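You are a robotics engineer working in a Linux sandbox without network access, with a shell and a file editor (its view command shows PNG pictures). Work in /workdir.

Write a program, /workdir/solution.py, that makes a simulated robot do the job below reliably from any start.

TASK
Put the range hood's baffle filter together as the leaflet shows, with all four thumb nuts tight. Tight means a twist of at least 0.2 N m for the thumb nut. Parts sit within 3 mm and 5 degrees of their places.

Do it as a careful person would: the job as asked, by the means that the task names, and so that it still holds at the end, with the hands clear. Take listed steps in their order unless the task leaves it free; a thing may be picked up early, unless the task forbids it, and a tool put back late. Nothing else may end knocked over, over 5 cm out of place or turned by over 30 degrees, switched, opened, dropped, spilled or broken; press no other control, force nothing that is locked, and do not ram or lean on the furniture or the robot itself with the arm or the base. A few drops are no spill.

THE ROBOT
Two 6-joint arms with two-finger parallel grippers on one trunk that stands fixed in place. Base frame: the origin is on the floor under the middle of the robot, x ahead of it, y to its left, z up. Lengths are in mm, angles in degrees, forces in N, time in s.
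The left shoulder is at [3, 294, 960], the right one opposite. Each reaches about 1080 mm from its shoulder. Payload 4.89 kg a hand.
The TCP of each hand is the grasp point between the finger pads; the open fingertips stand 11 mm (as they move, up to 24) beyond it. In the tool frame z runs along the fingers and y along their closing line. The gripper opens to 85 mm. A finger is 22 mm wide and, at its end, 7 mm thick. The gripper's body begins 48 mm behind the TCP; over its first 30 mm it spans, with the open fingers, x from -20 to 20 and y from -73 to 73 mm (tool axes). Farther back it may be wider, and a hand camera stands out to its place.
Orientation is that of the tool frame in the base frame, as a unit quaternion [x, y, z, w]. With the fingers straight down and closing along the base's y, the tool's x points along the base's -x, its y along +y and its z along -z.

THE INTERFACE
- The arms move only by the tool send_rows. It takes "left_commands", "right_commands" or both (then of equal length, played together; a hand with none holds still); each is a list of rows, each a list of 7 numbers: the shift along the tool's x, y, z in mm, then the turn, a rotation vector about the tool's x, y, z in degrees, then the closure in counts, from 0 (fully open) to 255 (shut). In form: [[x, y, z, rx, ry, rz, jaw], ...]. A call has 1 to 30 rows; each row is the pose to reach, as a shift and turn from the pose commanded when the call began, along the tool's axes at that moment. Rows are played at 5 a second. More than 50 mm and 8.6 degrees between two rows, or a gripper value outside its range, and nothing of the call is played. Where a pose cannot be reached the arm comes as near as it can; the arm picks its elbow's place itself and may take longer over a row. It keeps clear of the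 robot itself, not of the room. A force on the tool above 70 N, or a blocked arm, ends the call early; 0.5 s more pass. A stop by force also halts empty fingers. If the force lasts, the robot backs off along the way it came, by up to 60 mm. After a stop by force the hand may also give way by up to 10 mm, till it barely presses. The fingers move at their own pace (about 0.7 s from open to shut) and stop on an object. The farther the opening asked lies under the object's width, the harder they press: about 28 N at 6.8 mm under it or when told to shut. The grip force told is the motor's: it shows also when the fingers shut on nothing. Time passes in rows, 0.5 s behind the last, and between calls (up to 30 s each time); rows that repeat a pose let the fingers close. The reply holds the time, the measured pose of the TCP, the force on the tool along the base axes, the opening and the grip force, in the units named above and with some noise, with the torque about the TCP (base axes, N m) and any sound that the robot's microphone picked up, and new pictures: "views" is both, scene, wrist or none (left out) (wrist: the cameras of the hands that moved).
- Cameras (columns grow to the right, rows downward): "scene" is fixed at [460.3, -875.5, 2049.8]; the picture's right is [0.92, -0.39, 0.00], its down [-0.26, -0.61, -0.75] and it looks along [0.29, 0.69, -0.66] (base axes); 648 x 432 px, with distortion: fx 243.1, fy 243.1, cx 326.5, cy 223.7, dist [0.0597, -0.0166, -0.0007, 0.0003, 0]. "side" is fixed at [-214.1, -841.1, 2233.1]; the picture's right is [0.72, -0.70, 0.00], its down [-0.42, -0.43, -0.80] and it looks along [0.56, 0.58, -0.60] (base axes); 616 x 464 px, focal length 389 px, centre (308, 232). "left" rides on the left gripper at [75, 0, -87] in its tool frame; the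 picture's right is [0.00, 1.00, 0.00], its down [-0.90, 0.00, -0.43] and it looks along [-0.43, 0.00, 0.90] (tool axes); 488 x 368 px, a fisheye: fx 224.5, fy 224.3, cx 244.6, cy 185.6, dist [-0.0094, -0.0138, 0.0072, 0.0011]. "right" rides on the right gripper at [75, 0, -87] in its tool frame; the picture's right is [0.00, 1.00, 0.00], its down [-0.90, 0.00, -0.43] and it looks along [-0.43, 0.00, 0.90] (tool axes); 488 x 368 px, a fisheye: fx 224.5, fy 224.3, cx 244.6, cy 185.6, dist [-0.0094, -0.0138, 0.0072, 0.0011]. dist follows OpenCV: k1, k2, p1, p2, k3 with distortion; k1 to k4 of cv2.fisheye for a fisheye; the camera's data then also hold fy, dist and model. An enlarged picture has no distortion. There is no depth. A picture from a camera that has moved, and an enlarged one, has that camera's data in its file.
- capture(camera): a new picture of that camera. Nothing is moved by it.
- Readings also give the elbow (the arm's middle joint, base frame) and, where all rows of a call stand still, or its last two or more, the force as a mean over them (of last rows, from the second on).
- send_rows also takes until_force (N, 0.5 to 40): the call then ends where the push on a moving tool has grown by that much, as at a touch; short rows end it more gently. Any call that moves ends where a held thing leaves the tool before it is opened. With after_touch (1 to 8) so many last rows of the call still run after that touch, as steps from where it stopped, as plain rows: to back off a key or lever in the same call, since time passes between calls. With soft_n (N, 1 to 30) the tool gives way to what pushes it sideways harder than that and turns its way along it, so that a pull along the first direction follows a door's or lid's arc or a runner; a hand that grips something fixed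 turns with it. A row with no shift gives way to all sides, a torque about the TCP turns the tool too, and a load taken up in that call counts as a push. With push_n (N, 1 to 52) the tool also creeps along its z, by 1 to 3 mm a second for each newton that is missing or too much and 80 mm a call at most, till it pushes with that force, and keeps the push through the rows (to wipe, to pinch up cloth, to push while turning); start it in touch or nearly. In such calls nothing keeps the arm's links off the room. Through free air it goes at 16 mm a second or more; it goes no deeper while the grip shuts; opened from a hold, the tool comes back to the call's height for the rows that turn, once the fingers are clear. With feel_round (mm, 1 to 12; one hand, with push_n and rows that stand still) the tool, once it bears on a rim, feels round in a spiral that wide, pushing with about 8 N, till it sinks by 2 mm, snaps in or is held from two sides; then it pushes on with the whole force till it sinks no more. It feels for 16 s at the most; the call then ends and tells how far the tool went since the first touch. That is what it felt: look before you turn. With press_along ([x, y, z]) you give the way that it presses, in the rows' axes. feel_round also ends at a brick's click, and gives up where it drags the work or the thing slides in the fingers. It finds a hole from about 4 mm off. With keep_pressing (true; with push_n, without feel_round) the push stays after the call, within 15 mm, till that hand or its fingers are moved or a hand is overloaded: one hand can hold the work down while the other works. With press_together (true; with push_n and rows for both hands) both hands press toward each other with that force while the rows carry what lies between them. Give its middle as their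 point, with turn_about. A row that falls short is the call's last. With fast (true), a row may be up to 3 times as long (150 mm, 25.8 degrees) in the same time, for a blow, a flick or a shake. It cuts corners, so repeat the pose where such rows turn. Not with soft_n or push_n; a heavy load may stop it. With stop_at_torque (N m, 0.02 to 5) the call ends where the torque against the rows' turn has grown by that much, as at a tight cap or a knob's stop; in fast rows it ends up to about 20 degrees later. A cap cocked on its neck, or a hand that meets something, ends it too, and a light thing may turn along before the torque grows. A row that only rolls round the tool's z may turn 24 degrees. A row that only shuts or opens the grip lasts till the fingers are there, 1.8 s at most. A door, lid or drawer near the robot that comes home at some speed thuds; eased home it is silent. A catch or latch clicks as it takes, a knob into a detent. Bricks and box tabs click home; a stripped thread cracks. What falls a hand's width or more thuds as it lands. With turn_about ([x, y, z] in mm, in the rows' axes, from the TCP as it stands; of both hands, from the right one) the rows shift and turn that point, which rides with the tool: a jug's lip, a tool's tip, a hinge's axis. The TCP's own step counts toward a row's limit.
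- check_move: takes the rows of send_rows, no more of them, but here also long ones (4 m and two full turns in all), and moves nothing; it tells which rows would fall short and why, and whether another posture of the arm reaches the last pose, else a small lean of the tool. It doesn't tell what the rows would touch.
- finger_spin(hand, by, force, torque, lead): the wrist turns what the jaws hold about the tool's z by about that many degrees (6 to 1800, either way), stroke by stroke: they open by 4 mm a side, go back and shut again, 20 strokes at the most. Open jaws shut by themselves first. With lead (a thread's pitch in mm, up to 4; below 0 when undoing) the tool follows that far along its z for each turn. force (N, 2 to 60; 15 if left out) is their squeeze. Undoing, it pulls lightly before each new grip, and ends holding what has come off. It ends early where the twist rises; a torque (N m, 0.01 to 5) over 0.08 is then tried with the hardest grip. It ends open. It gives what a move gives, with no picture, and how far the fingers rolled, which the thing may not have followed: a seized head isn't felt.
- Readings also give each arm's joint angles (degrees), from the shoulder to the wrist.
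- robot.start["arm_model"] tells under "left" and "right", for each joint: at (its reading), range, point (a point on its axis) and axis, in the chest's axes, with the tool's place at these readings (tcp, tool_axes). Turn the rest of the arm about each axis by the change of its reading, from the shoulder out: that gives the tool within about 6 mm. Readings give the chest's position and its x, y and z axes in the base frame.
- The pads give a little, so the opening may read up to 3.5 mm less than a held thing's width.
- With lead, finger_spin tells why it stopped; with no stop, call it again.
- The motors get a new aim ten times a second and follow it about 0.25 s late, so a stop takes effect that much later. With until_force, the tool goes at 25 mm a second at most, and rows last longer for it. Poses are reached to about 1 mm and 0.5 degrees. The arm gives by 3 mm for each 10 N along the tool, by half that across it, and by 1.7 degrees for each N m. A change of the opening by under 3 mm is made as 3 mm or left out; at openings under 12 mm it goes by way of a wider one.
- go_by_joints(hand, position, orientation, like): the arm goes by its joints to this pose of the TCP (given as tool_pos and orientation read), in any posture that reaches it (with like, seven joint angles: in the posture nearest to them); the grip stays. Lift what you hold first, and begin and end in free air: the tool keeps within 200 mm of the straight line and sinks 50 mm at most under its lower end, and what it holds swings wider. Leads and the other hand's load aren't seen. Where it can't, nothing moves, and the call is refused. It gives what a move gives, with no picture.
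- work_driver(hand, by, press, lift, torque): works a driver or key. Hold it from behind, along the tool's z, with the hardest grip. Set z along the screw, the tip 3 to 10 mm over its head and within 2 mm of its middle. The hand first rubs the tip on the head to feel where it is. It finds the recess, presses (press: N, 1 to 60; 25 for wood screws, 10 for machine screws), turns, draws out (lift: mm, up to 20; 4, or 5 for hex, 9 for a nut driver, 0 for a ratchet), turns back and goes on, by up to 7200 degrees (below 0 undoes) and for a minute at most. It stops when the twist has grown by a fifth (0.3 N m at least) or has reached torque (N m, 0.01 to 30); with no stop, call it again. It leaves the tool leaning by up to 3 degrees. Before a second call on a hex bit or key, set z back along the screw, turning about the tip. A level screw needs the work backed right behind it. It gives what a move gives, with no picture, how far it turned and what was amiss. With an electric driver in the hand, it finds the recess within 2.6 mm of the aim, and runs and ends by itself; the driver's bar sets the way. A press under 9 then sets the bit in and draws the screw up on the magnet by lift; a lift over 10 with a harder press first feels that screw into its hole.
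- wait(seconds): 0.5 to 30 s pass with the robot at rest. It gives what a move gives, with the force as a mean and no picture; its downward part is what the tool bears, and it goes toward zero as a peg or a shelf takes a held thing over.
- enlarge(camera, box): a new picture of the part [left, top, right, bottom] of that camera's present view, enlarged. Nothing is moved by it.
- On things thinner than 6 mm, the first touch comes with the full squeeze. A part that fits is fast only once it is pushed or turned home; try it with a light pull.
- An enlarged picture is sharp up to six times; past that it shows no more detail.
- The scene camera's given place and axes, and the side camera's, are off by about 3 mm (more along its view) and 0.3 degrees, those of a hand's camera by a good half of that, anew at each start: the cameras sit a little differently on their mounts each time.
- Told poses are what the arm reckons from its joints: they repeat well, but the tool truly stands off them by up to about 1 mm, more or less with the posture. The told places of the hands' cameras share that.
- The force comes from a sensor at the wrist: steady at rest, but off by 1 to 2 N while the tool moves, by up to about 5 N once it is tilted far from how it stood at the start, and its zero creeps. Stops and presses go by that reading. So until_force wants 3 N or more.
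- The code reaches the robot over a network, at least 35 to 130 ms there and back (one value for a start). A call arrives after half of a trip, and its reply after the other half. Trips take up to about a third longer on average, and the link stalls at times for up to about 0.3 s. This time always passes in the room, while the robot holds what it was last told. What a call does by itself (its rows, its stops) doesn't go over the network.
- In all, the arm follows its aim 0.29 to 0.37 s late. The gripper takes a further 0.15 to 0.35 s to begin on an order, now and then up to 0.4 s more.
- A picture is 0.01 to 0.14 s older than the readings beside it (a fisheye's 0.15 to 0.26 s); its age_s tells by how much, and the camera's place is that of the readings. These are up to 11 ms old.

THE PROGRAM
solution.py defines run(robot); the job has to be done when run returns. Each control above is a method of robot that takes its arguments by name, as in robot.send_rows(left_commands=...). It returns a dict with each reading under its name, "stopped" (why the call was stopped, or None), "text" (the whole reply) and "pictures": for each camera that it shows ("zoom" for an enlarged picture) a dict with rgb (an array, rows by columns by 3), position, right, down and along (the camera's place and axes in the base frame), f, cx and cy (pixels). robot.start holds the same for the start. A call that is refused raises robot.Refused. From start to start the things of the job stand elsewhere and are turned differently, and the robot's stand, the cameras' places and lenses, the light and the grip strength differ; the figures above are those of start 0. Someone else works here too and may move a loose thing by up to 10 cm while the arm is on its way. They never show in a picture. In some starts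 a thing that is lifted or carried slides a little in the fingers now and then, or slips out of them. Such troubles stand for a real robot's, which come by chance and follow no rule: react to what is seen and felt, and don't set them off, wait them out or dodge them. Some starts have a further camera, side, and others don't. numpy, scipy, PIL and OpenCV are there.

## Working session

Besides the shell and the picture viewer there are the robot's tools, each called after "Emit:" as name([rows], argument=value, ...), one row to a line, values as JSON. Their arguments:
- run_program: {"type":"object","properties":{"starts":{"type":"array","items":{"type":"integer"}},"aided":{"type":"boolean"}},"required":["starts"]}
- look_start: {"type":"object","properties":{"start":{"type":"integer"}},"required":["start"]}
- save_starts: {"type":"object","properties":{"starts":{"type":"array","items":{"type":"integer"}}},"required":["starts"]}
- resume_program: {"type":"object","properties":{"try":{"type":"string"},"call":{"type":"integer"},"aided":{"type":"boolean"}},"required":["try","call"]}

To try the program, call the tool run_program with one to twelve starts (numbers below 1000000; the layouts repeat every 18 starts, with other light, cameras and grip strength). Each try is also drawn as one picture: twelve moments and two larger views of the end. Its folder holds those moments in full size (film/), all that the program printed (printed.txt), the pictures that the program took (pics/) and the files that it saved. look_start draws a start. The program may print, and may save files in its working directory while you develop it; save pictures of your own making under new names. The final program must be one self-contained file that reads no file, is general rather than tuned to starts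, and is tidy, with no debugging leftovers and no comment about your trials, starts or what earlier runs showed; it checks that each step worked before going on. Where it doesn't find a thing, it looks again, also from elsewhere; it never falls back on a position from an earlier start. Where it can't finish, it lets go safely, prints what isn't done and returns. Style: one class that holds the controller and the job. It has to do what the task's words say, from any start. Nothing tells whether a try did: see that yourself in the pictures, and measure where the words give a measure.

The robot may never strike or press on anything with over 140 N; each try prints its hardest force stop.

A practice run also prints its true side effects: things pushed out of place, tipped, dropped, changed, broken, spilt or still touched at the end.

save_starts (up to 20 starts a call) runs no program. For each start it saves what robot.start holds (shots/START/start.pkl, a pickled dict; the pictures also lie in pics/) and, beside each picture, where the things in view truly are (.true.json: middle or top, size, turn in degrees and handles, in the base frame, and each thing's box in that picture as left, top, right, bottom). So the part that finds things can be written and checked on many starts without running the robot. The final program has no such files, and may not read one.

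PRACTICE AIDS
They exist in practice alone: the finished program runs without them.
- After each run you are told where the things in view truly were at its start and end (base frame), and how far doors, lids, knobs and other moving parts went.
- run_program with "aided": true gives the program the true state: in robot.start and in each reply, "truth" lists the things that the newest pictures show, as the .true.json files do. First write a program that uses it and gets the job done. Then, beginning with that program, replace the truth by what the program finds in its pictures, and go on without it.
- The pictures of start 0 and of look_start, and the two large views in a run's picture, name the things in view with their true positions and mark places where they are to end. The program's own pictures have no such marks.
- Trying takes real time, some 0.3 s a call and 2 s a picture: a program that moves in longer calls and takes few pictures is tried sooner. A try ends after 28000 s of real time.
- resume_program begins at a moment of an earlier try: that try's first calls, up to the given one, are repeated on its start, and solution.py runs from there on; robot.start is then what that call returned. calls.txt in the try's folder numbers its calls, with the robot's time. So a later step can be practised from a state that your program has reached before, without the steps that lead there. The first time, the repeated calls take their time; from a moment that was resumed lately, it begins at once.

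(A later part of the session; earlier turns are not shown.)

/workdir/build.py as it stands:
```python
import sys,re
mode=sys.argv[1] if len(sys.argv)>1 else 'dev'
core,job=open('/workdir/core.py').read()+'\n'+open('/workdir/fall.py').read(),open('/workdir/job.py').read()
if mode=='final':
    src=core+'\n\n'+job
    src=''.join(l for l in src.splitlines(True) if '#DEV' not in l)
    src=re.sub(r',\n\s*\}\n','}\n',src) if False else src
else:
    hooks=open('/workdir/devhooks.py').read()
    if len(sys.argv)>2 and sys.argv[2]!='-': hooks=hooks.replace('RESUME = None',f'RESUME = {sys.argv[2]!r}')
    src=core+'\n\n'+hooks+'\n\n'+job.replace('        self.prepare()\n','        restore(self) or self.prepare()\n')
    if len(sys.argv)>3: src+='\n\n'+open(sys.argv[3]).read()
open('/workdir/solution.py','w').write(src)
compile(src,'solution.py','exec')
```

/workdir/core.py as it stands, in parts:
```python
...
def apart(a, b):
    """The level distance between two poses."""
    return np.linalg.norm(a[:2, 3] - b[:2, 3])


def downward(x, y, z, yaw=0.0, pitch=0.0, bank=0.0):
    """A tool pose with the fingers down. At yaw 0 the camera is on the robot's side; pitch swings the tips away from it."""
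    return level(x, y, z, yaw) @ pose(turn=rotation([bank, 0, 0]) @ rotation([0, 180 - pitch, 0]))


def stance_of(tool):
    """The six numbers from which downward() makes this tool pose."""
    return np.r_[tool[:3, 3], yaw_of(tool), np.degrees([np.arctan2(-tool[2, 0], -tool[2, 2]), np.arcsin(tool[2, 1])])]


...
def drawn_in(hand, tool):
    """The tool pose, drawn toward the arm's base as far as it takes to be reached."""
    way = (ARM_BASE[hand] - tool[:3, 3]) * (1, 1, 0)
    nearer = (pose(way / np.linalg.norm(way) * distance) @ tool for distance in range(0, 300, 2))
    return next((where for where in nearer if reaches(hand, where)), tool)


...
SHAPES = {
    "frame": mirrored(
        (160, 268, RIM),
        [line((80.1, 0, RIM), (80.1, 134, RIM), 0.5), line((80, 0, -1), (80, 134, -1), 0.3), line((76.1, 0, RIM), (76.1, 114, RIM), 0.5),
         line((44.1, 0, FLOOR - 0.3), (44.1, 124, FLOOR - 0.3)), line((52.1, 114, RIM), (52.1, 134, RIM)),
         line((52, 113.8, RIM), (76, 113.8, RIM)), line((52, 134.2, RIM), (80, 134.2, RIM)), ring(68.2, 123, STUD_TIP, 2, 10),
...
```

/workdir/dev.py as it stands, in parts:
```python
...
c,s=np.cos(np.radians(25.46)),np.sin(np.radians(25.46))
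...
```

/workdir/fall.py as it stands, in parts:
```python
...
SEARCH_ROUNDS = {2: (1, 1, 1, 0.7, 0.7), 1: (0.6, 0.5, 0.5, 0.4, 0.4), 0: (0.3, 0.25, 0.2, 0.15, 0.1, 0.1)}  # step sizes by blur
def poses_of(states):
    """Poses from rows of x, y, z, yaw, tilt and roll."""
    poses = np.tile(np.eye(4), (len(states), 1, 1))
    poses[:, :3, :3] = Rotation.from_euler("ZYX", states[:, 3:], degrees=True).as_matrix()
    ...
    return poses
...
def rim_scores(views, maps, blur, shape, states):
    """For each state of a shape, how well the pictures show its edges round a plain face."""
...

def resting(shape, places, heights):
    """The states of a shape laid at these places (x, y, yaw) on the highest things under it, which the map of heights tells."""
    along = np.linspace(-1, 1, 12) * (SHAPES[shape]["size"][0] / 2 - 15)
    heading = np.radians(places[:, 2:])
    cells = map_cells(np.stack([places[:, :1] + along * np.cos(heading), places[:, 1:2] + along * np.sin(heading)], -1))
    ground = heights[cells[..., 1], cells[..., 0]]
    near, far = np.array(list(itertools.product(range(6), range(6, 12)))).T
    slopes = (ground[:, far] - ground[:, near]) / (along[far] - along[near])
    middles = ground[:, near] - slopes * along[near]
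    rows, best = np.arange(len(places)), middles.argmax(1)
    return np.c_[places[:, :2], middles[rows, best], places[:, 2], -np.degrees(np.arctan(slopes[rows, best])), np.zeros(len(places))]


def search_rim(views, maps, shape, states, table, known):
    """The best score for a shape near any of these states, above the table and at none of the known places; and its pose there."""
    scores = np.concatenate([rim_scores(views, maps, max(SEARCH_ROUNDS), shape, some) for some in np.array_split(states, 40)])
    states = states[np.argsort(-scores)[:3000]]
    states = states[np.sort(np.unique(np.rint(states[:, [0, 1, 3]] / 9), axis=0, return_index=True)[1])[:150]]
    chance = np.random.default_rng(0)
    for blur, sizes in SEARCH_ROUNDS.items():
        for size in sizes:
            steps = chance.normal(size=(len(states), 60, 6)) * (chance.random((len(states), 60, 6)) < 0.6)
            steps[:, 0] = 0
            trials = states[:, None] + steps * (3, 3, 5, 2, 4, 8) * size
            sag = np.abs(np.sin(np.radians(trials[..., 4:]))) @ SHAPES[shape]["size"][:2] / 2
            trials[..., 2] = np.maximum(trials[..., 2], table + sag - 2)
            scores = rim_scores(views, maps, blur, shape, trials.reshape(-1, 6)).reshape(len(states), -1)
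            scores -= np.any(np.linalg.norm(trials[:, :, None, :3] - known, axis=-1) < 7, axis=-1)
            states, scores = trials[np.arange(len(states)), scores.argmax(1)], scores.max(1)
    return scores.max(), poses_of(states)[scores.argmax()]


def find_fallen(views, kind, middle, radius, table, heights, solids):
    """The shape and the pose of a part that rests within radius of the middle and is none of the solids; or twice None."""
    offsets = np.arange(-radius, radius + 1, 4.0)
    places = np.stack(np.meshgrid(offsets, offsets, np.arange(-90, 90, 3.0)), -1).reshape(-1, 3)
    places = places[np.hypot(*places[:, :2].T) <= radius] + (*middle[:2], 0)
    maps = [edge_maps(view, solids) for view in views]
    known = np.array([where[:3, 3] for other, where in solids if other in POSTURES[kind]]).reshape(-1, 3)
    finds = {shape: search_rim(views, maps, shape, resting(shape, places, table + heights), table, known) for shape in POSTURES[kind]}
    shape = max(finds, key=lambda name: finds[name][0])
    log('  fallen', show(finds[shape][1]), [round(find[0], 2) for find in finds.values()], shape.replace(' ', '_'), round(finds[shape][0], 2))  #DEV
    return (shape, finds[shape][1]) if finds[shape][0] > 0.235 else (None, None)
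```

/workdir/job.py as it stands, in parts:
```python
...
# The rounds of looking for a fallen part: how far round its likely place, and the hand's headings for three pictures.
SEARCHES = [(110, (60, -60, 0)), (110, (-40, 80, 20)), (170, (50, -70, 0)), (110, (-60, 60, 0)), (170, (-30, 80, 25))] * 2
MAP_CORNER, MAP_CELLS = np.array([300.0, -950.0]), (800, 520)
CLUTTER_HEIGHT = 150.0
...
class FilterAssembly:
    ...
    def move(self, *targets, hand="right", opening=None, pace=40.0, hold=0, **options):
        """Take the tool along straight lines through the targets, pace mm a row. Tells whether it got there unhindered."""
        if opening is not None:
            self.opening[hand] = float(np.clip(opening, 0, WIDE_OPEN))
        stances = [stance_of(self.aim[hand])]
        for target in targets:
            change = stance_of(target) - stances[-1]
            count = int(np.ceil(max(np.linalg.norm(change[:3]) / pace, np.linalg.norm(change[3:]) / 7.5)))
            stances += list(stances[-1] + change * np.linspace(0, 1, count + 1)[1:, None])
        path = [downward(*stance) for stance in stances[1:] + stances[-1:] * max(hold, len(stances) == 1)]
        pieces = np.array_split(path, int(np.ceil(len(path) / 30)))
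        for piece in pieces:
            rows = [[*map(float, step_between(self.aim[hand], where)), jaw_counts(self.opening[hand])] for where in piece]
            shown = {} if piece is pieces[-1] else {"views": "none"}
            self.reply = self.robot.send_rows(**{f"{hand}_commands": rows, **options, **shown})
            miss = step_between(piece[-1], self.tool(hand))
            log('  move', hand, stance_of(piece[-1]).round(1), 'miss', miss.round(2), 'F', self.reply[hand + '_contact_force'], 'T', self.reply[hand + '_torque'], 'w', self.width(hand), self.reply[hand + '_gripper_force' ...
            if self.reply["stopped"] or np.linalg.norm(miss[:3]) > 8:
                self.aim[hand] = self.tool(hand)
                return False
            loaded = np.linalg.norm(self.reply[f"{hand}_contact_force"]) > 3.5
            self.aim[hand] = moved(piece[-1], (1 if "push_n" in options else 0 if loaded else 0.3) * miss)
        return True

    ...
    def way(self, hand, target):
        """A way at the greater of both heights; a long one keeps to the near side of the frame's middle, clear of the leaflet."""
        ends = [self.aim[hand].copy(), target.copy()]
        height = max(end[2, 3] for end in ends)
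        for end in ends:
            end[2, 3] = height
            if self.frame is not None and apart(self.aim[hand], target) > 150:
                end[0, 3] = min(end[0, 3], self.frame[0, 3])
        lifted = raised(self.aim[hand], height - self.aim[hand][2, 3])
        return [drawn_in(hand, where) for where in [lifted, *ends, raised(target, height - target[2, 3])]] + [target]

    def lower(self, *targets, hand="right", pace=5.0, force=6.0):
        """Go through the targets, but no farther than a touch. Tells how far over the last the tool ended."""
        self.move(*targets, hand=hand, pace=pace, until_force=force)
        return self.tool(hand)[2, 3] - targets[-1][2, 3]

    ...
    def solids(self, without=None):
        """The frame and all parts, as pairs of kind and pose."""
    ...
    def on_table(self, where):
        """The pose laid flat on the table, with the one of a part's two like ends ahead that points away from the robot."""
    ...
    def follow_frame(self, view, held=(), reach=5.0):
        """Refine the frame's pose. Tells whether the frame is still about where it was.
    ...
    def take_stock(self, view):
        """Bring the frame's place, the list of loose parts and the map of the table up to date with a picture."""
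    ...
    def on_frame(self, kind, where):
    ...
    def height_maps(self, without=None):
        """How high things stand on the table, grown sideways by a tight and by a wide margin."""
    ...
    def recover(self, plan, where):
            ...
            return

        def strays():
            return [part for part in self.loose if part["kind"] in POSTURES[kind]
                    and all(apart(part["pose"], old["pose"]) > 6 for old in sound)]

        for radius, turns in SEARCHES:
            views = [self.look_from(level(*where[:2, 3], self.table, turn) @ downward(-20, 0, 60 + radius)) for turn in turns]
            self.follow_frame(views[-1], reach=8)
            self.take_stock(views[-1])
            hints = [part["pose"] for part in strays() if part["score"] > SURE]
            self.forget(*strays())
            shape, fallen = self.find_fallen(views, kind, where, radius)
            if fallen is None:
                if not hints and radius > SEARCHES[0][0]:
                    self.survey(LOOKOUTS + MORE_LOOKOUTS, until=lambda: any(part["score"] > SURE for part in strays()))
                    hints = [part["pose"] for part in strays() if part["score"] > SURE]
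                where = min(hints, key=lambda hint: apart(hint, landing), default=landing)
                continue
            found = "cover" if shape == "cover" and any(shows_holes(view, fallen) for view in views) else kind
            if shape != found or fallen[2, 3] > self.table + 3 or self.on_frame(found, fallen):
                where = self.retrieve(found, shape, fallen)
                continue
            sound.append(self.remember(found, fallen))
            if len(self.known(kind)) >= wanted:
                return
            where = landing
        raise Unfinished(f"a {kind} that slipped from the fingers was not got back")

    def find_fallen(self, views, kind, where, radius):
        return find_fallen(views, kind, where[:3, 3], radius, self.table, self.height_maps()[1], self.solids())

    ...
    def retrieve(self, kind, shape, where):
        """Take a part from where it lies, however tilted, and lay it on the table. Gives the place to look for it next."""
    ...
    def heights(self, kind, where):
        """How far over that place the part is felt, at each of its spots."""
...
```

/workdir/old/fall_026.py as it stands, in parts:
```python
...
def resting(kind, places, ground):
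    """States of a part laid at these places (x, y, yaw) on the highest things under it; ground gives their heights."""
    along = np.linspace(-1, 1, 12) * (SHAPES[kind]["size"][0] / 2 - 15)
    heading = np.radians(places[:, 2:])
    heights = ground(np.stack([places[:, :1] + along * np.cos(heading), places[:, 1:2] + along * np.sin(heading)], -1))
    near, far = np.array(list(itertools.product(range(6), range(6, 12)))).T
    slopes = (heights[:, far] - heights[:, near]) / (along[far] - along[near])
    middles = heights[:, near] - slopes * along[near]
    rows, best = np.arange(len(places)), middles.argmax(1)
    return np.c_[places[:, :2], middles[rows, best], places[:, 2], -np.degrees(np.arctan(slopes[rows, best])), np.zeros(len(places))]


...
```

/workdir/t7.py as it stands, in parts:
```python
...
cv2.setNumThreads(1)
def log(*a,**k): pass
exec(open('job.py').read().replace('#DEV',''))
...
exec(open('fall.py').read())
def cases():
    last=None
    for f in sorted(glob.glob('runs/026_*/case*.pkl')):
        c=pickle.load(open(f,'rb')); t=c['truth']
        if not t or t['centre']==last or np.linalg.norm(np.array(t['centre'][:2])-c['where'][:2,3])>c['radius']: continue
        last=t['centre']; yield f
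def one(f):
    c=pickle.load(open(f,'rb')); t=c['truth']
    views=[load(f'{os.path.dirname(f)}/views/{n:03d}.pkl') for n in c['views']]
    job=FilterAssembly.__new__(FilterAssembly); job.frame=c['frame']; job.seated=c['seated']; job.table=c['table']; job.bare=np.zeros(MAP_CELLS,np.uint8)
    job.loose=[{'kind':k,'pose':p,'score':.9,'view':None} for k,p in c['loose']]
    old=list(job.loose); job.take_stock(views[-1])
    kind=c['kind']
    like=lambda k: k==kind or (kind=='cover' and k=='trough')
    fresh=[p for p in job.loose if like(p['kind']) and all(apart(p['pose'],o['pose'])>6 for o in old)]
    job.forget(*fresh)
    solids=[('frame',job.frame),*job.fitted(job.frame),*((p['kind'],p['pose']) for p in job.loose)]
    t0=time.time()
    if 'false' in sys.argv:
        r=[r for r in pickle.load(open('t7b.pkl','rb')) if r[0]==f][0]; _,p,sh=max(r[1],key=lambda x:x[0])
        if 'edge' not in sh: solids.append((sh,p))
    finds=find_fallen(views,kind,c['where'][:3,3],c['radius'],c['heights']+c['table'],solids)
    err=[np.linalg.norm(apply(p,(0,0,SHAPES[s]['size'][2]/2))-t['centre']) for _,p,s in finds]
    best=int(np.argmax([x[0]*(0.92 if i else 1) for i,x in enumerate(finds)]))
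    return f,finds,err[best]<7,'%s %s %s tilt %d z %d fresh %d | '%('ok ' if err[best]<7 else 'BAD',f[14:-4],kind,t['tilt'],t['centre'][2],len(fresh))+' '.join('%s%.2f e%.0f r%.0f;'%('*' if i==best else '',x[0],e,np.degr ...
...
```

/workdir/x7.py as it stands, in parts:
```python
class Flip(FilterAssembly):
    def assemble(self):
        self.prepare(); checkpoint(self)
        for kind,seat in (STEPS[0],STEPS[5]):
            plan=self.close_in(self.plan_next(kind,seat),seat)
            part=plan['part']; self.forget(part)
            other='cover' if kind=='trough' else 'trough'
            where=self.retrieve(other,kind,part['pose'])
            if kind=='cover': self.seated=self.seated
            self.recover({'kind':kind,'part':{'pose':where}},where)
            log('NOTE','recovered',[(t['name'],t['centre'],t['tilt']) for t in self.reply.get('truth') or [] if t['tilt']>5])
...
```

```bash
cd /workdir && python3 sm.py 027; for s in 0 2; do echo == $s; sed -n '/CHECKPOINT/,$p' runs/027_start$s/log.txt | grep -v -e ' seen' -e ' view' -e ' frame' | cut -c1-230 | head -42; done
```

```text
027_start0 |0 R <recover@11> F0.42 <recovered []@14> R <recover@15> F0.44 R F0.51 R <noretrieve@21> F0.52 R <noretrieve@24> F0.52 <recovered []@27> t 62.2 views 27
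027_start1 |0 R <recover@11> F0.43 <recovered []@14> R <recover@15> F0.42 R STOP@18 F0.42 R F0.55 R F0.43 R F0.56 R F0.43 R F0.54 R <noretrieve@36> F0.55 R <noretrieve@39> F0.55 R <noretrieve@42> F0.54 R <noretrieve@45> t 64.0 views 45
027_start2 |0 R <recover@11> F0.57 R <noretrieve@14> F0.55 R t 62.2 views 17
== 0
CHECKPOINT 0 clock 62.2 [('nut', 643, -545, 0.94), ('nut', 948, -512, 0.94), ('nut', 956, -596, 0.94), ('nut', 784, -726, 0.53), ('nut', 882, -715, 0.49), ('cover', 693, -427, 0.99), ('bar', 620, -184, 0.99), ('cover', 784, -561, 
 move right [697. -1.5 865.4 -3.5 0. 0. ] miss [ 0.46 0.09 0.24 0.34 -0.24 0.03] F [0.6, -0.1, 0.0] T [0.02, 0.08, 0.01] w 84.7 0.0 None 66.5 
retrieve trough trough [697.4 -2.9 769.3 -3.4 0. 0. ] [-0. 0. 28.9 -0. 0. 0. ] 54.0 0.7
 move right [697.4 -2.9 834.3 -3.4 0. 0. ] miss [ 0.09 -0.41 -0.26 -0. -0.11 0.07] F [-0.2, 0.5, -0.2] T [-0.06, -0.03, 0.0] w 53.9 0.1 None 70.0 
 move right [697.4 -2.9 769.3 -3.4 0. 0. ] miss [ 0.22 -0.02 -0.06 -0.12 -0.11 0.07] F [0.2, -0.2, -0.2] T [0.03, 0.03, 0.0] w 53.9 0.1 None 75.2 
 move right [697.4 -2.9 769.4 -3.4 0. 0. ] miss [ 0.15 -0.02 -0.14 -0.08 -0.08 0.05] F [-0.1, -0.2, -0.1] T [0.04, -0.01, 0.0] w 36.0 26.8 None 77.8 
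 move right [697.3 -2.9 865.4 -3.4 0.1 0.1] miss [-0.22 -0.39 0.54 -0.06 -0.05 0.03] F [0.6, -0.1, -1.0] T [0.01, 0.08, -0.02] w 36.0 27.8 None 82.6 
spot 7.0 [706.91 -17.33 740.44 0. 0. -0. ]
 move right [706.9 -17.3 833.3 -0. 0. 0. ] miss [-0.09 0.33 -0.36 0.34 0.23 -0. ] F [0.2, 0.4, -0.7] T [-0.06, 0.02, 0.01] w 36.0 27.8 None 84.5 
 move right [706.9 -17.3 757.3 -0. 0. 0. ] miss [ -0.39 -0.27 -11.86 -0.11 0. 0. ] F [0.2, 0.0, 1.1] T [0.0, -0.02, -0.01] w 36.0 27.1 stopped in row 25 (right hand): TOUCH 90.0 
 move right [707.3 -17.6 769.2 -0. 0. 0.1] miss [ 0. 0.1 -0.1 -0. 0. -0. ] F [-0.2, -0.1, 0.0] T [0.0, -0.03, 0.01] w 45.8 0.1 None 91.8 
 move right [707.3 -17.6 799.2 -0. 0. 0.1] miss [ 0.2 0.03 0.23 -0. -0.11 -0. ] F [0.4, 0.0, 0.1] T [-0.01, 0.05, -0.01] w 45.8 0.0 None 93.1 
 move right [707.2 -17.6 865.4 0. 0. 0.1] miss [ 0.34 -0.08 -0.16 -0.11 -0.08 -0. ] F [0.1, -0.7, -0.2] T [0.1, 0.01, -0.02] w 45.8 0.1 None 94.2 
NOTE recover
 move right [707.1 -17.6 865.5 0. 0.1 0.1] miss [ 0.24 -0.06 -0.11 0.03 0.06 0. ] F [0.1, -0.2, -0.2] T [0.03, 0.01, -0.01] w 45.8 0.1 None 95.2 
 move right [696.9 -34.7 910.4 60. 0. 0. ] miss [-0.39 0.23 0.04 -0. 0. -0. ] F [0.1, 0.0, -0.4] T [0.0, 0.02, 0.0] w 85.0 0.1 None 98.7 
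 move right [696.9 -0. 910.4 -60. 0. 0. ] miss [ 0.03 0.36 0.14 0.41 0.03 -0.25] F [0.0, -0.4, 0.4] T [0.06, -0.01, 0.0] w 85.0 0.1 None 103.5 
 move right [686.9 -17.3 910.4 -0. 0. 0. ] miss [-0.19 -0.07 -0.16 0.23 0.11 -0.11] F [0.4, 0.1, 0.1] T [-0.02, 0.07, 0.01] w 85.0 0.0 None 106.6 
 fallen [707.59 -18.09 739.96 -1.76 0.37 0.07] [0.42, 0.3, 0.17] trough 0.42
NOTE recovered []
 move right [ 885.8 -426. 865.4 -5.4 0. 0. ] miss [ 0.11 -0.26 0.44 -0. 0. -0.02] F [0.3, 0.2, 0.2] T [-0.02, 0.05, 0.02] w 85.0 0.0 None 132.9 
retrieve trough cover [ 821.8 -421.2 767.3 -5.5 36. 0. ] [-65. 0. 26.8 -0. 36. 0. ] 54.0 0.0
 move right [ 804.2 -419.5 826.5 -5.5 36. 0. ] miss [-0.15 0.08 -0.47 0.04 -0.04 0.05] F [0.0, -0.5, -0.7] T [0.05, -0.06, 0.07] w 53.9 0.1 None 136.1 
 move right [ 821.8 -421.2 767.3 -5.5 36. 0. ] miss [-0.2 0.41 0.34 0.04 -0.04 0.05] F [0.0, -0.8, -1.1] T [0.08, -0.09, 0.09] w 53.9 0.1 None 141.2 
 move right [ 821.9 -421.1 767.2 -5.5 36. -0. ] miss [-0.12 0.28 0.1 0.03 -0.03 0.04] F [0.0, -0.9, -1.2] T [0.09, -0.09, 0.1] w 36.0 27.0 None 143.8 
 move right [ 822. -421. 865.4 -5.5 36. -0. ] miss [ 0.08 -0.2 0.36 0.02 -0.02 0.02] F [0.1, -0.4, -2.0] T [0.04, -0.07, 0.04] w 36.0 27.7 None 148.6 
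spot 4.3 [ 882.91 -433.33 740.44 0. 0. -85. ]
 move right [ 880.1 -401.5 938.2 -85. -67. 0. ] miss [-0.23 0.35 -0.31 -0.13 -0.05 0.05] F [-1.3, 1.8, -1.1] T [-0.11, 0.0, -0.18] w 36.0 27.3 None 154.3 
 move right [ 880.1 -401.5 862.2 -85. -67. 0. ] miss [12.68 -0. -5.21 0.02 0.02 -0.04] F [-1.3, 1.2, 1.6] T [-0.14, -0.06, -0.2] w 36.0 27.5 stopped in row 24 (right hand): TOUCH 159.7 
 move right [ 886.1 -470.3 842.7 -85. -48.5 0. ] miss [ 0.03 -0.35 -0.1 -0.12 0.49 -0.04] F [-0.8, 2.0, 1.3] T [-0.02, -0.04, -0.16] w 36.0 27.4 None 164.0 
 move right [ 888.9 -501.9 774.5 -85. -30. 0. ] miss [-0.09 -0.15 -0.73 0.04 0.12 0.14] F [-0.6, 0.5, 1.9] T [0.04, -0.05, -0.05] w 36.0 27.1 None 168.4 
 move right [ 888.9 -502.1 774.7 -85. -30. -0. ] miss [-0.56 0.11 0.7 0.03 0.09 0.1 ] F [-0.6, 0.7, 0.6] T [-0.16, -0.04, -0.04] w 46.5 0.1 None 170.1 
 move right [ 890.2 -517.1 800.4 -85.1 -30.1 -0.1] miss [-0.07 -0.12 0.52 -0. 0.04 0.15] F [-1.0, 0.9, 0.2] T [-0.16, -0.08, -0.08] w 46.5 0.1 None 171.7 
 move right [ 890.2 -517. 865.4 -85.1 -30.1 -0.1] miss [ 0.2 0.01 -0.3 0.01 -0.06 -0.23] F [-0.7, 0.7, -0.1] T [-0.09, -0.05, -0.07] w 46.5 0.2 None 172.8 
NOTE recover
 move right [ 890.2 -517. 865.5 -85. -30.1 -0. ] miss [ 0.22 0.02 0.07 0.05 -0.04 -0.32] F [-0.9, 0.7, 0.1] T [-0.12, -0.09, -0.09] w 46.5 0.0 None 173.7 
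 move right [ 872.9 -450.7 910.4 60. 0. 0. ] miss [ 38.08 -35.14 1.14 -22.39 14.86 110.74] F [-0.1, 0.8, 0.4] T [-0.14, -0.01, 0.02] w 85.0 0.2 None 176.0 ['right hand out of reach, approached as far as the arm can: row 7 (row 7: 
 move right [ 872.9 -416. 910.4 -60. 0. 0. ] miss [ 0.33 -0.16 -0.86 -0.16 -0.04 0.26] F [-0.1, 0.3, -0.4] T [-0.04, -0.02, 0.01] w 85.0 0.0 None 178.3 
 move right [ 862.9 -433.3 910.4 -0. 0. 0. ] miss [-0.19 -0.17 -1.06 0.11 0.23 -0.11] F [0.6, 0.6, -0.1] T [-0.08, 0.09, 0.01] w 85.0 0.1 None 181.7 
 fallen [ 883.89 -441.98 741.32 5.95 0.77 -84.76] [0.32, 0.44, 0.18] trough 0.44
retrieve cover trough [ 875.1 -377.9 768.9 -84.8 35.2 5.9] [-65. 0. 26.8 -0. 36. 0. ] 54.0 0.0
 move right [ 871. -360.9 828.2 -84.8 35.2 5.9] miss [-0.41 -0.28 -0.44 -0.07 0.14 -0.03] F [1.0, -0.2, -1.1] T [-0.01, 0.08, -0.03] w 54.2 0.1 None 205.5 
== 2
CHECKPOINT 0 clock 62.2 [('nut', 717, -570, 0.92), ('nut', 706, -619, 0.9), ('cover', 961, -423, 1.0), ('cover', 885, -564, 1.0), ('nut', 811, -566, 0.95), ('nut', 998, -628, 0.85), ('nut', 929, -761, 0.42), ('cover', 743, -507, 0
 move right [772.3 -62.4 864.7 1.5 0. 0. ] miss [ 0.27 -0.44 0.84 0.23 0.12 0.19] F [0.1, 0.7, 0.7] T [-0.09, 0.0, 0.0] w 84.6 0.0 None 66.4 
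retrieve cover trough [707.8 -62.9 766.6 1.8 36. 0. ] [-65. 0. 26.8 -0. 36. 0. ] 54.0 31.8
 move right [690.2 -63.5 825.8 1.8 36. 0. ] miss [ 0.08 -0.09 -0.02 -0.03 -0.25 -0.08] F [0.3, 0.2, -0.6] T [0.0, -0.07, -0.05] w 53.8 0.0 None 70.4 
 move right [707.8 -62.9 766.6 1.8 36. 0. ] miss [ 0.64 0.05 0.72 -0.03 -0.11 -0.08] F [0.2, 0.4, -0.5] T [-0.01, -0.06, -0.08] w 53.8 0.1 None 75.7 
 move right [707.8 -62.9 766.3 1.9 36. -0. ] miss [ 0.45 0.13 0.5 -0.02 -0.08 -0.05] F [-0.2, 0.0, -0.4] T [0.03, -0.1, -0.05] w 35.9 37.3 None 78.2 
 move right [707.7 -62.9 864.7 1.9 36.1 -0. ] miss [-0.3 -0.02 0.02 -0.02 0.06 -0.04] F [-0.3, 0.7, -1.8] T [-0.05, -0.14, -0.11] w 35.9 37.2 None 82.9 
spot 44.4 [ 939.58 -529.87 739.74 0. 0. 85. ]
 move right [ 936.8 -561.7 937.5 85. -67. 0. ] miss [ 0.63 -0.16 0.44 -0.07 -0.16 0.1 ] F [0.3, -0.9, 1.3] T [0.35, -0.03, -0.1] w 35.9 36.9 None 89.2 
 move right [ 936.8 -561.7 861.5 85. -67. 0. ] miss [11.25 -0.13 -4.5 0. 0.13 0.16] F [0.4, -0.9, 2.5] T [0.27, -0.05, -0.06] w 35.9 36.9 stopped in row 25 (right hand): TOUCH 94.7 
 move right [ 942.8 -492.9 840.4 85. -48.5 0. ] miss [ 0.59 0.43 -2.19 0.34 0.78 -0.21] F [-0.5, 0.6, 6.0] T [-0.01, -0.11, 0.13] w 35.9 36.6 None 99.1 
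 move right [ 945.6 -461.3 772.2 85. -30. 0. ] miss [ 0.16 0.41 -0.93 -0.08 0.54 -0.23] F [-0.4, 0.8, 4.3] T [-0.14, -0.07, 0.01] w 35.9 37.6 None 103.4 
 move right [ 945.6 -461.3 772.2 85. -30. 0. ] miss [-0.34 0.41 -0.06 0.21 0.02 -0.16] F [-0.2, 0.2, 1.6] T [0.11, -0.03, 0.02] w 46.0 0.1 None 105.1 
 move right [ 946.7 -446.2 798.2 85.1 -30. -0. ] miss [ 0.06 0.23 0.33 0.15 0.01 -0.11] F [-0.2, 0.2, 0.8] T [0.05, -0.02, 0.02] w 46.0 0.0 None 106.4 
 move right [ 946.7 -446.3 864.7 85.1 -30. -0.1] miss [ 0.1 -0.36 0.45 0.1 -0.15 -0.08] F [-0.2, -0.7, 0.4] T [0.12, -0.02, 0.0] w 46.0 0.0 None 107.5 
NOTE recover
 move right [ 946.8 -446.4 864.7 85.2 -30. -0.1] miss [-0.03 0.07 0.14 0.07 0.05 -0.05] F [-0.2, 0.1, 0.4] T [0.04, -0.03, 0.01] w 46.0 0.0 None 108.3 
 move right [ 929.6 -547.2 909.7 60. 0. 0. ] miss [ 0.15 0.24 -0.66 -0.06 0.1 -0.1 ] F [-0.5, 1.5, 0.7] T [-0.21, -0.06, 0.01] w 85.0 0.0 None 111.2 
 move right [ 929.6 -512.5 909.7 -60. 0. 0. ] miss [-0.47 0.1 0.04 0.21 0.14 0.1 ] F [0.3, 1.0, 0.0] T [-0.14, 0.04, 0.0] w 85.0 0.1 None 116.1 
 move right [ 919.6 -529.9 909.7 -0. 0. 0. ] miss [0.28 0.27 0.04 0.11 0.23 0.11] F [-0.2, 1.2, 0.0] T [-0.17, -0.02, 0.01] w 85.0 0.1 None 119.4 
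 fallen [ 938.69 -532.02 752.24 9.84 -0.09 -94.7 ] [0.57, 0.56, 0.21] trough 0.57
retrieve trough trough [ 933.8 -531.6 780.7 -94.7 0.1 9.8] [-0. 0. 28.9 -0. 0. 0. ] 54.0 0.0
 move right [ 928.7 -531.1 845.3 -94.7 0.1 9.8] miss [ 0.57 -0.22 -0.58 0.01 0.08 0.1 ] F [-0.4, 1.3, 0.5] T [-0.16, -0.04, -0.02] w 53.8 0.2 None 142.7 
 move right [ 933.8 -531.6 780.7 -94.7 0.1 9.8] miss [ 0.04 -0.36 0.46 0.01 0.08 0.1 ] F [-0.4, 1.7, 0.7] T [-0.23, -0.03, -0.03] w 53.8 0.1 None 147.8 
 move right [ 933.7 -531.5 780.6 -94.7 0.1 9.8] miss [ 0.03 -0.25 0.32 0.01 0.06 0.07] F [-0.5, 1.5, 0.8] T [-0.2, -0.06, -0.04] w 28.1 0.0 None 149.5 
 move right [ 933.6 -531.5 780.5 -94.8 0. 9.8] miss [ 0.01 -0.27 0.21 0. 0.04 0.05] F [-0.4, 1.4, 0.5] T [-0.2, -0.04, -0.03] w 53.8 0.1 None 151.4 
NOTE noretrieve
 move right [ 933.6 -531.5 864.7 -94.8 0. 9.8] miss [-0.09 -0.09 -0.38 0. 0.03 0.03] F [-0.7, -0.1, 0.0] T [0.02, -0.11, 0.0] w 53.8 0.1 None 153.9 
 move right [ 923.4 -519.2 909.7 -40. 0. 0. ] miss [-0.38 0.53 0.14 -0.03 0.25 -0.01] F [-0.4, 0.6, 0.7] T [-0.07, -0.05, 0.0] w 84.6 0.0 None 157.2 
 move right [ 935.2 -551.7 909.7 80. 0. 0. ] miss [ 0.18 -0.62 -0.16 -0.09 -0.07 0.14] F [-0.5, 1.1, 0.1] T [-0.15, -0.06, 0.0] w 85.0 0.0 None 161.9 
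 move right [ 919.9 -538.9 909.7 20. 0. 0. ] miss [-0.41 0.23 0.34 0.02 -0.11 -0.15] F [-0.3, 0.9, 0.9] T [-0.12, -0.05, 0.0] w 85.0 0.0 None 165.0 
 fallen [ 942.07 -532.74 740.3 -7.17 -0.17 85.36] [0.52, 0.55, 0.22] cover 0.55
retrieve trough cover [ 944. -467.8 767.1 -94.6 35.8 7.2] [-65. 0. 26.8 -0. 36. 0. ] 54.0 0.1
 move right [ 942.4 -450. 826.2 -94.6 35.8 7.2] miss [-0.37 0.02 -0.55 -0.02 -0.23 -0.14] F [0.5, 0.3, 0.8] T [0.07, 0.04, -0.04] w 53.8 0.1 None 189.1 
 move right [ 944. -467.8 767.1 -94.6 35.8 7.2] miss [-0.46 0.02 -0.41 -0.11 -0.12 -0.19] F [-0.5, 1.0, 1.4] T [0.04, -0.05, 0.03] w 53.8 0.0 None 194.2 
 move right [ 943.9 -467.8 767.3 -94.6 35.9 7.2] miss [-0.44 0.16 -0.8 0. -0.01 -0.15] F [-0.5, -0.2, 3.7] T [0.12, -0.03, 0.06] w 37.1 37.4 None 196.7 
 move right [ 943.9 -467.8 864.7 -94.6 35.9 7.2] miss [-0.11 -0.15 0.36 0. -0.01 -0.15] F [-0.6, 0.0, 0.1] T [0.12, -0.08, 0.02] w 36.7 36.6 None 201.4 
spot 13.1 [ 939.58 -529.87 739.74 0. 0. 85. ]
 move right [ 940.6 -511.5 937.5 -11.2 -11.9 3.8] miss [ 2.03 6.57 1.69 -2.24 -8.46 12.81] F [-0.2, 1.9, 0.8] T [-0.27, 0.0, 0.01] w 36.7 36.1 None 205.8 ['right hand out of reach, approached as far as the arm can: row 15 (row 15:
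 move right [ 898.5 -505.1 937.3 -15.1 -9.6 3.8] miss [ 1.12 10.82 5.95 -1.48 -6.05 9.08] F [0.5, 1.4, 0.1] T [-0.18, 0.08, 0.02] w 36.7 36.4 None 207.6 
spot 19.8 [ 939.58 -529.87 739.74 0. 0. 85. ]
 move right [ 936.8 -561.7 937.5 85. -67. 0. ] miss [-22.68 40.43 -52.44 -65.37 -45.04 75.92] F [-0.6, 2.2, 0.3] T [-0.32, -0.09, 0.04] w 36.7 36.4 None 209.9 ['right hand out of reach, approached as far as the arm can: row 4 (row
```

```bash
cd /workdir && tail -6 runs/027_start2/log.txt | cut -c1-700; tail -2 runs/027_start2/calls.txt | cut -c1-400; grep -h -e fallen -e retrieve -e '^spot' runs/027_start0/log.txt runs/027_start1/log.txt | cut -c1-150; grep -A3 -B3 'force on' runs/027_start1/log.txt | cut -c1-300 | head -20
```

```text
 move right [705.6 18.7 781.1 85. -30. 0. ] miss [ 0.67 0.07 -0.87 0.28 0.27 -0.06] F [-0.6, 0.4, 2.5] T [-0.23, -0.02, -0.04] w 35.9 35.5 None 246.6 
 move right [705.6 18.7 781.4 85.1 -30.1 -0.1] miss [-0.24 0.27 0.26 -0.03 -0.06 -0.19] F [-0.2, 0.6, 1.4] T [0.05, -0.04, 0.02] w 46.4 0.1 None 248.3 
 move right [706.8 33.7 807.3 85.1 -30.1 -0. ] miss [-0.12 0.07 -0.18 -0.02 -0.04 -0.13] F [0.4, -0.5, 0.6] T [0.14, 0.05, -0.04] w 46.4 0.0 None 249.6 
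 move right [706.7 33.8 864.7 85.1 -30.1 -0. ] miss [ 0.04 0.13 0.07 -0.02 -0.18 -0.09] F [-0.7, 0.7, 0.6] T [-0.04, -0.09, 0.05] w 46.4 0.1 None 250.7 
 move right [706.7 33.7 864.7 85.2 -30. 0. ] miss [-0.16 0.1 0.17 0.01 0.05 -0.14] F [-0.2, 0.8, 0.4] T [-0.06, -0.02, 0.0] w 50.3 0.1 None 252.4 
 move right [ 520. -480. 1030. -0. 0. 0.] miss [ 0.4 -0.2 1. -0. -0.11 -0.11] F [0.2, 2.6, 0.3] T [-0.38, 0.04, -0.01] w 50.3 0.0 None 257.1 
58 252.4 s send_rows
59 257.1 s send_rows
retrieve trough trough [697.4 -2.9 769.3 -3.4 0. 0. ] [-0. 0. 28.9 -0. 0. 0. ] 54.0 0.7
spot 7.0 [706.91 -17.33 740.44 0. 0. -0. ]
 fallen [707.59 -18.09 739.96 -1.76 0.37 0.07] [0.42, 0.3, 0.17] trough 0.42
retrieve trough cover [ 821.8 -421.2 767.3 -5.5 36. 0. ] [-65. 0. 26.8 -0. 36. 0. ] 54.0 0.0
spot 4.3 [ 882.91 -433.33 740.44 0. 0. -85. ]
 fallen [ 883.89 -441.98 741.32 5.95 0.77 -84.76] [0.32, 0.44, 0.18] trough 0.44
retrieve cover trough [ 875.1 -377.9 768.9 -84.8 35.2 5.9] [-65. 0. 26.8 -0. 36. 0. ] 54.0 0.0
spot 0.4 [ 882.91 -433.33 740.44 0. 0. -85. ]
 fallen [ 882.16 -429.48 749.83 -11.27 -0.93 94.74] [0.51, 0.51, 0.22] trough 0.51
retrieve cover trough [ 871.4 -365.6 777.2 -85.3 35.1 11.3] [-65. 0. 26.8 -0. 36. 0. ] 54.0 0.0
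NOTE noretrieve
 fallen [ 884.67 -429.69 750.81 11.91 0.08 -86.26] [0.5, 0.52, 0.21] trough 0.52
retrieve cover trough [ 883.4 -494.9 777. 93.7 36.1 -11.9] [-65. 0. 26.8 -0. 36. 0. ] 54.0 10.3
NOTE noretrieve
 fallen [ 886.65 -428.89 740.42 0.85 -0.03 -84.96] [0.52, 0.51, 0.2] cover 0.52
retrieve trough trough [734.9 5.7 768.3 -1.1 0. 0. ] [-0. 0. 28.9 -0. 0. 0. ] 54.0 0.0
spot 0.5 [741.28 12.16 739.44 0. 0. -0. ]
 fallen [741.46 11.06 740. -4.54 -0.87 -0.2 ] [0.43, 0.33, 0.17] trough 0.43
retrieve trough cover [ 844.2 -391.6 766.3 7.6 36. 0. ] [-65. 0. 26.8 -0. 36. 0. ] 54.0 0.0
spot 7.2 [ 869.28 -435.84 739.44 0. 0. 85. ]
 fallen [ 872.58 -424.57 741. -10.27 0.07 85.22] [0.32, 0.42, 0.17] trough 0.42
retrieve cover trough [ 873.3 -359.4 767.3 -94.8 36.1 10.3] [-65. 0. 26.8 -0. 36. 0. ] 54.0 0.3
spot 0.6 [ 869.28 -435.84 739.44 0. 0. 85. ]
 fallen [ 900.87 -393.98 740.12 7.02 -0.37 -31.38] [0.31, 0.42, 0.15] trough 0.42
retrieve cover trough [ 843.6 -362.8 766.3 -31.4 36.4 7. ] [-65. 0. 26.8 -0. 36. 0. ] 41.0 39.7
spot 4.9 [ 885.28 -435.84 739.44 0. 0. -85. ]
 fallen [ 884.36 -429.74 749.45 6.86 -0.8 -85.16] [0.53, 0.55, 0.24] trough 0.55
retrieve cover trough [ 875.8 -364.9 775.2 -85.2 36.8 6.9] [-65. 0. 26.8 -0. 36. 0. ] 54.0 0.2
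spot 0.3 [ 885.28 -435.84 739.44 0. 0. -85. ]
 fallen [ 885.79 -424.58 740.03 -7.24 0.09 95.05] [0.31, 0.43, 0.16] trough 0.43
retrieve cover trough [ 888.1 -489.6 766.7 95. 35.9 -7.2] [-65. 0. 26.8 -0. 36. 0. ] 54.0 0.3
spot 0.6 [ 885.28 -435.84 739.44 0. 0. -85. ]
spot 55.4 [ 645.28 -195.84 739.44 0. 0. -85. ]
 fallen [ 644.99 -191.32 748.46 9.43 0.53 -85.79] [0.53, 0.56, 0.22] trough 0.56
retrieve cover trough [ 645.5 -256.7 774.3 94.2 36.5 -9.4] [-65. 0. 26.8 -0. 36. 0. ] 54.0 0.0
spot 16.6 [ 869.28 -435.84 739.44 0. 0. -85. ]
 fallen [ 869.07 -425.37 740.39 -6.9 0.41 94.76] [0.34, 0.43, 0.17] trough 0.43
retrieve cover trough [ 860.5 -360.7 766.6 -85.2 36.4 6.9] [-65. 0. 26.8 -0. 36. 0. ] 54.0 0.3
spot 0.7 [ 869.28 -435.84 739.44 0. 0. -85. ]
 fallen [ 868.26 -429.88 751.21 11.72 1.18 -85.38] [0.54, 0.54, 0.21] trough 0.54
retrieve cover trough [ 857.4 -366.1 778.8 -85.4 34.8 11.7] [-65. 0. 26.8 -0. 36. 0. ] 54.0 0.0
NOTE noretrieve
 fallen [ 870.35 -429.29 749.8 -11.51 -0.6 93.17] [0.52, 0.55, 0.22] trough 0.55
retrieve cover trough [ 868.7 -494.7 775.4 93.2 36.6 -11.5] [-65. 0. 26.8 -0. 36. 0. ] 46.0 0.9
NOTE noretrieve
 fallen [ 874.26 -428.78 749.28 12.49 -0.53 -85.04] [0.55, 0.55, 0.2] trough 0.55
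retrieve cover trough [ 863. -364.3 774.9 -85. 36.5 12.5] [-65. 0. 26.8 -0. 36. 0. ] 54.0 25.1
NOTE noretrieve
 fallen [ 883.81 -428.99 748.04 11.64 0.85 -89.51] [0.52, 0.54, 0.23] trough 0.54
retrieve cover trough [ 877.7 -364.5 775.2 -89.5 35.2 11.6] [-65. 0. 26.8 -0. 36. 0. ] 54.0 0.0
NOTE noretrieve
```

```bash
cd /workdir && tail -17 runs/027_start2/log.txt | head -11 | cut -c1-600; grep STOP -c runs/027_start1/log.txt; grep ' move' runs/027_start1/log.txt | grep -v -e None -e TOUCH | cut -c1-400; grep -B6 -A6 'stopped in row.*lef' runs/027_start1/log.txt | cut -c1-250 | head -30
```

```text
 move right [ 898.5 -505.1 937.3 -15.1 -9.6 3.8] miss [ 1.12 10.82 5.95 -1.48 -6.05 9.08] F [0.5, 1.4, 0.1] T [-0.18, 0.08, 0.02] w 36.7 36.4 None 207.6 
spot 19.8 [ 939.58 -529.87 739.74 0. 0. 85. ]
 move right [ 936.8 -561.7 937.5 85. -67. 0. ] miss [-22.68 40.43 -52.44 -65.37 -45.04 75.92] F [-0.6, 2.2, 0.3] T [-0.32, -0.09, 0.04] w 36.7 36.4 None 209.9 ['right hand out of reach, approached as far as the arm can: row 4 (row 4: joint 3 at its end (1 is at the shoulder); short by 6.0 mm and 8.0 degrees)']
 move right [ 928.6 -547.8 911.2 62.7 -54.1 0.9] miss [ 3.64 46.68 -37.07 -42.82 -40.14 61.81] F [-0.3, 0.9, 0.9] T [-0.16, -0.04, 0.02] w 36.7 36.2 None 210.8 ['right hand out of reach, approached as far as the arm can: row 1 (row 1: joint 3 at its end (1 is at the shoulder); short by 3.0 mm and 4.0 degrees)']
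spot 101.7 [699.58 -49.87 739.74 0. 0. 85. ]
 move right [693.3 -83.6 937.5 85. -67. 0. ] miss [ 97.33 -140.51 230.81 -47.62 -32.85 37.74] F [0.5, 0.5, 2.0] T [0.02, -0.12, 0.03] w 36.7 35.7 None 214.1 ['right hand out of reach, approached as far as the arm can: row 9 (row 9: joint 3 at its end (1 is at the shoulder); short by 28.0 mm and 7.0 degrees)']
 move right [ 778.3 -269.3 927.3 42.5 -42.2 1.7] miss [ 0.47 -0.06 -0.18 -0.04 -0.15 0.08] F [0.4, 0.9, 2.1] T [0.09, -0.14, 0.03] w 36.7 36.8 None 220.4 
 move right [ 745.2 -193.2 917.6 59.7 -52.3 1. ] miss [ 0.19 0.04 -0.39 -0.11 -0.15 -0. ] F [0.9, -0.2, 2.4] T [0.33, -0.11, -0.12] w 36.7 36.2 None 226.7 
 move right [ 712.2 -117.1 908. 77. -62.3 0.3] miss [-0.07 0.03 -0.85 -0.12 -0.05 -0.09] F [0.8, -0.9, 1.6] T [0.38, -0.03, -0.16] w 36.7 36.1 None 233.0 
 move right [696.8 -81.7 861.5 85. -67. 0. ] miss [19.36 -0.01 -8.15 -0.16 0.02 -0.05] F [0.8, -1.1, 3.5] T [0.35, -0.05, -0.14] w 36.7 36.1 stopped in row 22 (right hand): TOUCH 238.0 
 move right [702.8 -12.9 849.3 85. -48.5 0. ] miss [ 0.21 0.45 -0.65 0.3 0.3 0.03] F [0.4, 0.3, 3.8] T [0.02, 0.04, -0.13] w 35.9 35.3 None 242.3 
0
 move right [ 870. -409.7 937.2 -11.3 -11.8 5.5] miss [ 2.13 16.47 2.04 -3.31 -18.31 26.89] F [0.2, 0.5, 0.0] T [-0.09, 0.03, -0.01] w 26.5 0.0 stopped in row 12 (right hand): the held thing left the tool; the commanded pose is now the measured one 225.4 
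retrieve cover trough [ 873.3 -359.4 767.3 -94.8 36.1 10.3] [-65. 0. 26.8 -0. 36. 0. ] 54.0 0.3
 move right [ 870.4 -341.4 826.2 -94.8 36.1 10.3] miss [-0.19 0.49 -0.67 0.08 -0.01 -0.04] F [1.1, -0.7, 0.9] T [0.14, 0.13, -0.09] w 54.3 0.1 None 209.0 
 move right [ 873.3 -359.4 767.3 -94.8 36.1 10.3] miss [-0.65 -0.03 -0.15 0.01 0.07 -0. ] F [0.3, -0.5, 1.4] T [0.05, 0.12, -0.05] w 54.3 0.1 None 214.1 
 move right [ 873.2 -359.5 767.5 -94.8 36.1 10.3] miss [-0.69 -0.09 -1.08 0.12 -0.13 -0.14] F [0.7, -0.5, 3.0] T [0.02, 0.15, -0.07] w 37.3 35.6 None 216.7 
 move right [ 873.1 -359.5 864.4 -94.8 36.1 10.2] miss [ 0.62 -0.4 0.77 0.04 0.01 0.01] F [0.9, -0.5, -0.9] T [0.05, 0.09, -0.09] w 37.3 35.3 None 221.4 
spot 0.6 [ 869.28 -435.84 739.44 0. 0. 85. ]
 move right [ 870. -409.7 937.2 -11.3 -11.8 5.5] miss [ 2.13 16.47 2.04 -3.31 -18.31 26.89] F [0.2, 0.5, 0.0] T [-0.09, 0.03, -0.01] w 26.5 0.0 stopped in row 12 (right hand): the held thing left the tool; the commanded pose is now the measured one 2
 move right [ 891.8 -400.1 909.4 -40. 0. 0. ] miss [ 0.06 0.44 0.04 -0.08 -0.22 -0.27] F [-0.1, 0.1, 0.4] T [-0.01, -0.01, 0.0] w 85.3 0.1 None 227.4 
 view 19
 move right [ 903.6 -432.6 909.4 80. 0. 0. ] miss [ 0.16 0.49 0.14 -0.24 0.1 0.14] F [0.8, 0.3, -0.1] T [-0.05, 0.12, -0.01] w 85.3 0.0 None 232.1 
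 view 20
 move right [ 888.3 -419.8 909.4 20. 0. 0. ] miss [-0.6 -0.14 0.34 -0.23 -0.04 -0.04] F [0.8, -0.3, 0.2] T [0.04, 0.11, -0.01] w 85.3 0.1 None 235.2 
 view 21
```

```bash
cd /workdir && python3 - <<'E'
def rep(a,b,n=1):
    global s
    assert s.count(a)==n,(a,s.count(a))
    s=s.replace(a,b)
def between(a,b,new):
    global s
    i=s.index(a); j=s.index(b,i); s=s[:i]+new+s[j:]
s=open('fall.py').read()
between('def search_rim','def find_fallen','''def search_rim(views, maps, shape, states, ground, known):
    """The best score for a shape near any of these states, and its pose there.

    It cannot sink into the table or be at one of the known places, and it is unlikely to float over the ground.
    """
    scores = np.concatenate([rim_scores(views, maps, max(SEARCH_ROUNDS), shape, some) for some in np.array_split(states, 40)])
    states = states[np.argsort(-scores)[:3000]]
    states = states[np.sort(np.unique(np.rint(states[:, [0, 1, 3]] / 9), axis=0, return_index=True)[1])[:150]]
    chance, table, count = np.random.default_rng(0), ground.min(), len(states)
    for blur, sizes in SEARCH_ROUNDS.items():
        for size in sizes:
            steps = chance.normal(size=(60, count, 6)) * (chance.random((60, count, 6)) < 0.6)
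            steps[0] = 0
            trials = (states + steps * (3, 3, 5, 2, 4, 8) * size).reshape(-1, 6)
            sag = np.abs(np.sin(np.radians(trials[:, 4:]))) * SHAPES[shape]["size"][:2] / 2
            trials[:, 2] = np.maximum(trials[:, 2], table + sag.sum(1) - 1)
            afloat = trials[:, 2] - sag[:, 1] - resting(shape, trials[:, [0, 1, 3]], ground)[:, 2]
            taken = np.any(np.linalg.norm(trials[:, None, :3] - known, axis=-1) < 7, axis=-1)
            scores = (rim_scores(views, maps, blur, shape, trials) - 0.008 * np.clip(afloat, 0, 10) - taken).reshape(-1, count)
            states, scores = trials[scores.argmax(0) * count + np.arange(count)], scores.max(0)
    return scores.max(), poses_of(states)[scores.argmax()]


''')
rep('radius, table, heights, solids)','radius, ground, solids)')
rep('resting(shape, places, table + heights), table, known)','resting(shape, places, ground), ground, known)')
rep('''def resting(shape, places, heights):
    """The states of a shape laid at these places (x, y, yaw) on the highest things under it, which the map of heights tells."""''','''def resting(shape, places, ground):
    """The states of a shape laid at these places (x, y, yaw) on the highest things under it; ground is a map of heights."""''')
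rep('''    ground = heights[cells[..., 1], cells[..., 0]]
''','''    heights = ground[cells[..., 1], cells[..., 0]]
''')
rep('(ground[:, far] - ground[:, near])','(heights[:, far] - heights[:, near])')
rep('middles = ground[:, near]','middles = heights[:, near]')
open('fall.py','w').write(s)
s=open('job.py').read()
rep('radius, self.table, self.height_maps()[1], self.solids())','radius, self.table + self.height_maps()[1], self.solids())')
rep('np.linalg.norm(change[3:]) / 7.5','np.linalg.norm(change[3:]) / 6')
rep('''np.linalg.norm(miss[:3]) > 8:''','''np.linalg.norm(miss[:3]) > 8 or np.linalg.norm(miss[3:]) > 3:''')
between('        ends = [self.aim[hand].copy()','    def lower','''        start, end = stance_of(self.aim[hand]), stance_of(target)
        start[2] = end[2] = max(start[2], end[2])
        limit = self.frame[0, 3] if self.frame is not None and apart(self.aim[hand], target) > 150 else np.inf
        near = [np.r_[min(stance[0], limit), stance[1:]] for stance in (start, end)]
        across = np.linspace(*near, 2 + int(np.abs(end - start)[3:].max() / 24))
        return [drawn_in(hand, downward(*stance)) for stance in (start, *across, end)] + [target]

''')
between('SEARCHES = ','MAP_CORNER','''SEARCHES = [(110, (95, 0, -95)), (110, (-80, 20, 100)), (170, (90, -10, -100)), (110, (-95, 10, 90)), (170, (100, 0, -85))] * 2
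''')
rep('''            self.follow_frame(views[-1], reach=8)
            self.take_stock(views[-1])''','''            self.follow_frame(views[1], reach=8)
            self.take_stock(views[1])''')
rep('''            if shape != found or fallen[2, 3] > self.table + 3 or self.on_frame(found, fallen):
                where = self.retrieve(found, shape, fallen)
''','''            flat = fallen[2, 3] < self.table + 3
            if shape != found or not flat or self.on_frame(found, fallen):
                where = self.retrieve(found, shape, self.on_table(fallen) if flat else fallen)
''')
open('job.py','w').write(s)
s=open('t7.py').read()
rep('''    finds=find_fallen(views,kind,c['where'][:3,3],c['radius'],c['heights']+c['table'],solids)
''','''    finds=[]
    global search_rim
    def spy(*a):
        r=SR(*a); finds.append((*r,a[2])); return r
    search_rim=spy
    find_fallen(views,kind,c['where'][:3,3],c['radius'],c['heights']+c['table'],solids)
''')
rep("def cases():","SR=search_rim\ndef cases():")
rep("(0.92 if i else 1)","1")
rep("def log(","from dev import show\ndef log(")
open('t7.py','w').write(s)
s=open('x7.py').read()
rep("where=self.retrieve(other,kind,part['pose'])","self.failed_grips=[]; where=self.retrieve(other,kind,part['pose'])")
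open('x7.py','w').write(s)
E
python3 build.py dev - x7.py; time python3 t7.py all > t7d.txt; python3 - <<'E'
import re
L=open('/workdir/t7d.txt').read().split('\n')
for l in L:
    sc=[float(x) for x in re.findall(r'(\d\.\d\d) e',l)]
    if not sc or 'BAD' in l or max(sc)<.3 or sorted(sc)[-1]-sorted(sc)[-2]<.03: print(l)
E
```

```text
Still running in the background as job /tmp/bash_jobs.1000/abcbaef66056 (pid 6191).
```

```bash
cat /tmp/bash_jobs.1000/abcbaef66056/stdout /tmp/bash_jobs.1000/abcbaef66056/stderr | cut -c1-200
```

```text
ok  36/case051 trough tilt 8 z 763 fresh 0 | *0.25 e3 r-4; 0.23 e6 r-2; 0.13 e121 r-4; 26s
ok  43/case015 trough tilt 8 z 763 fresh 0 | *0.27 e4 r4; 0.25 e7 r-2; 0.15 e99 r2; 26s
ok  44/case026 trough tilt 44 z 777 fresh 0 | *0.22 e1 r37; 0.22 e11 r10; 0.13 e76 r-2; 26s
ok  46/case020 trough tilt 13 z 770 fresh 0 | *0.30 e1 r14; 0.28 e7 r9; 0.17 e116 r-2; 23s
51 of 51


real	12m0.435s
user	22m32.764s
sys	0m44.258s
```

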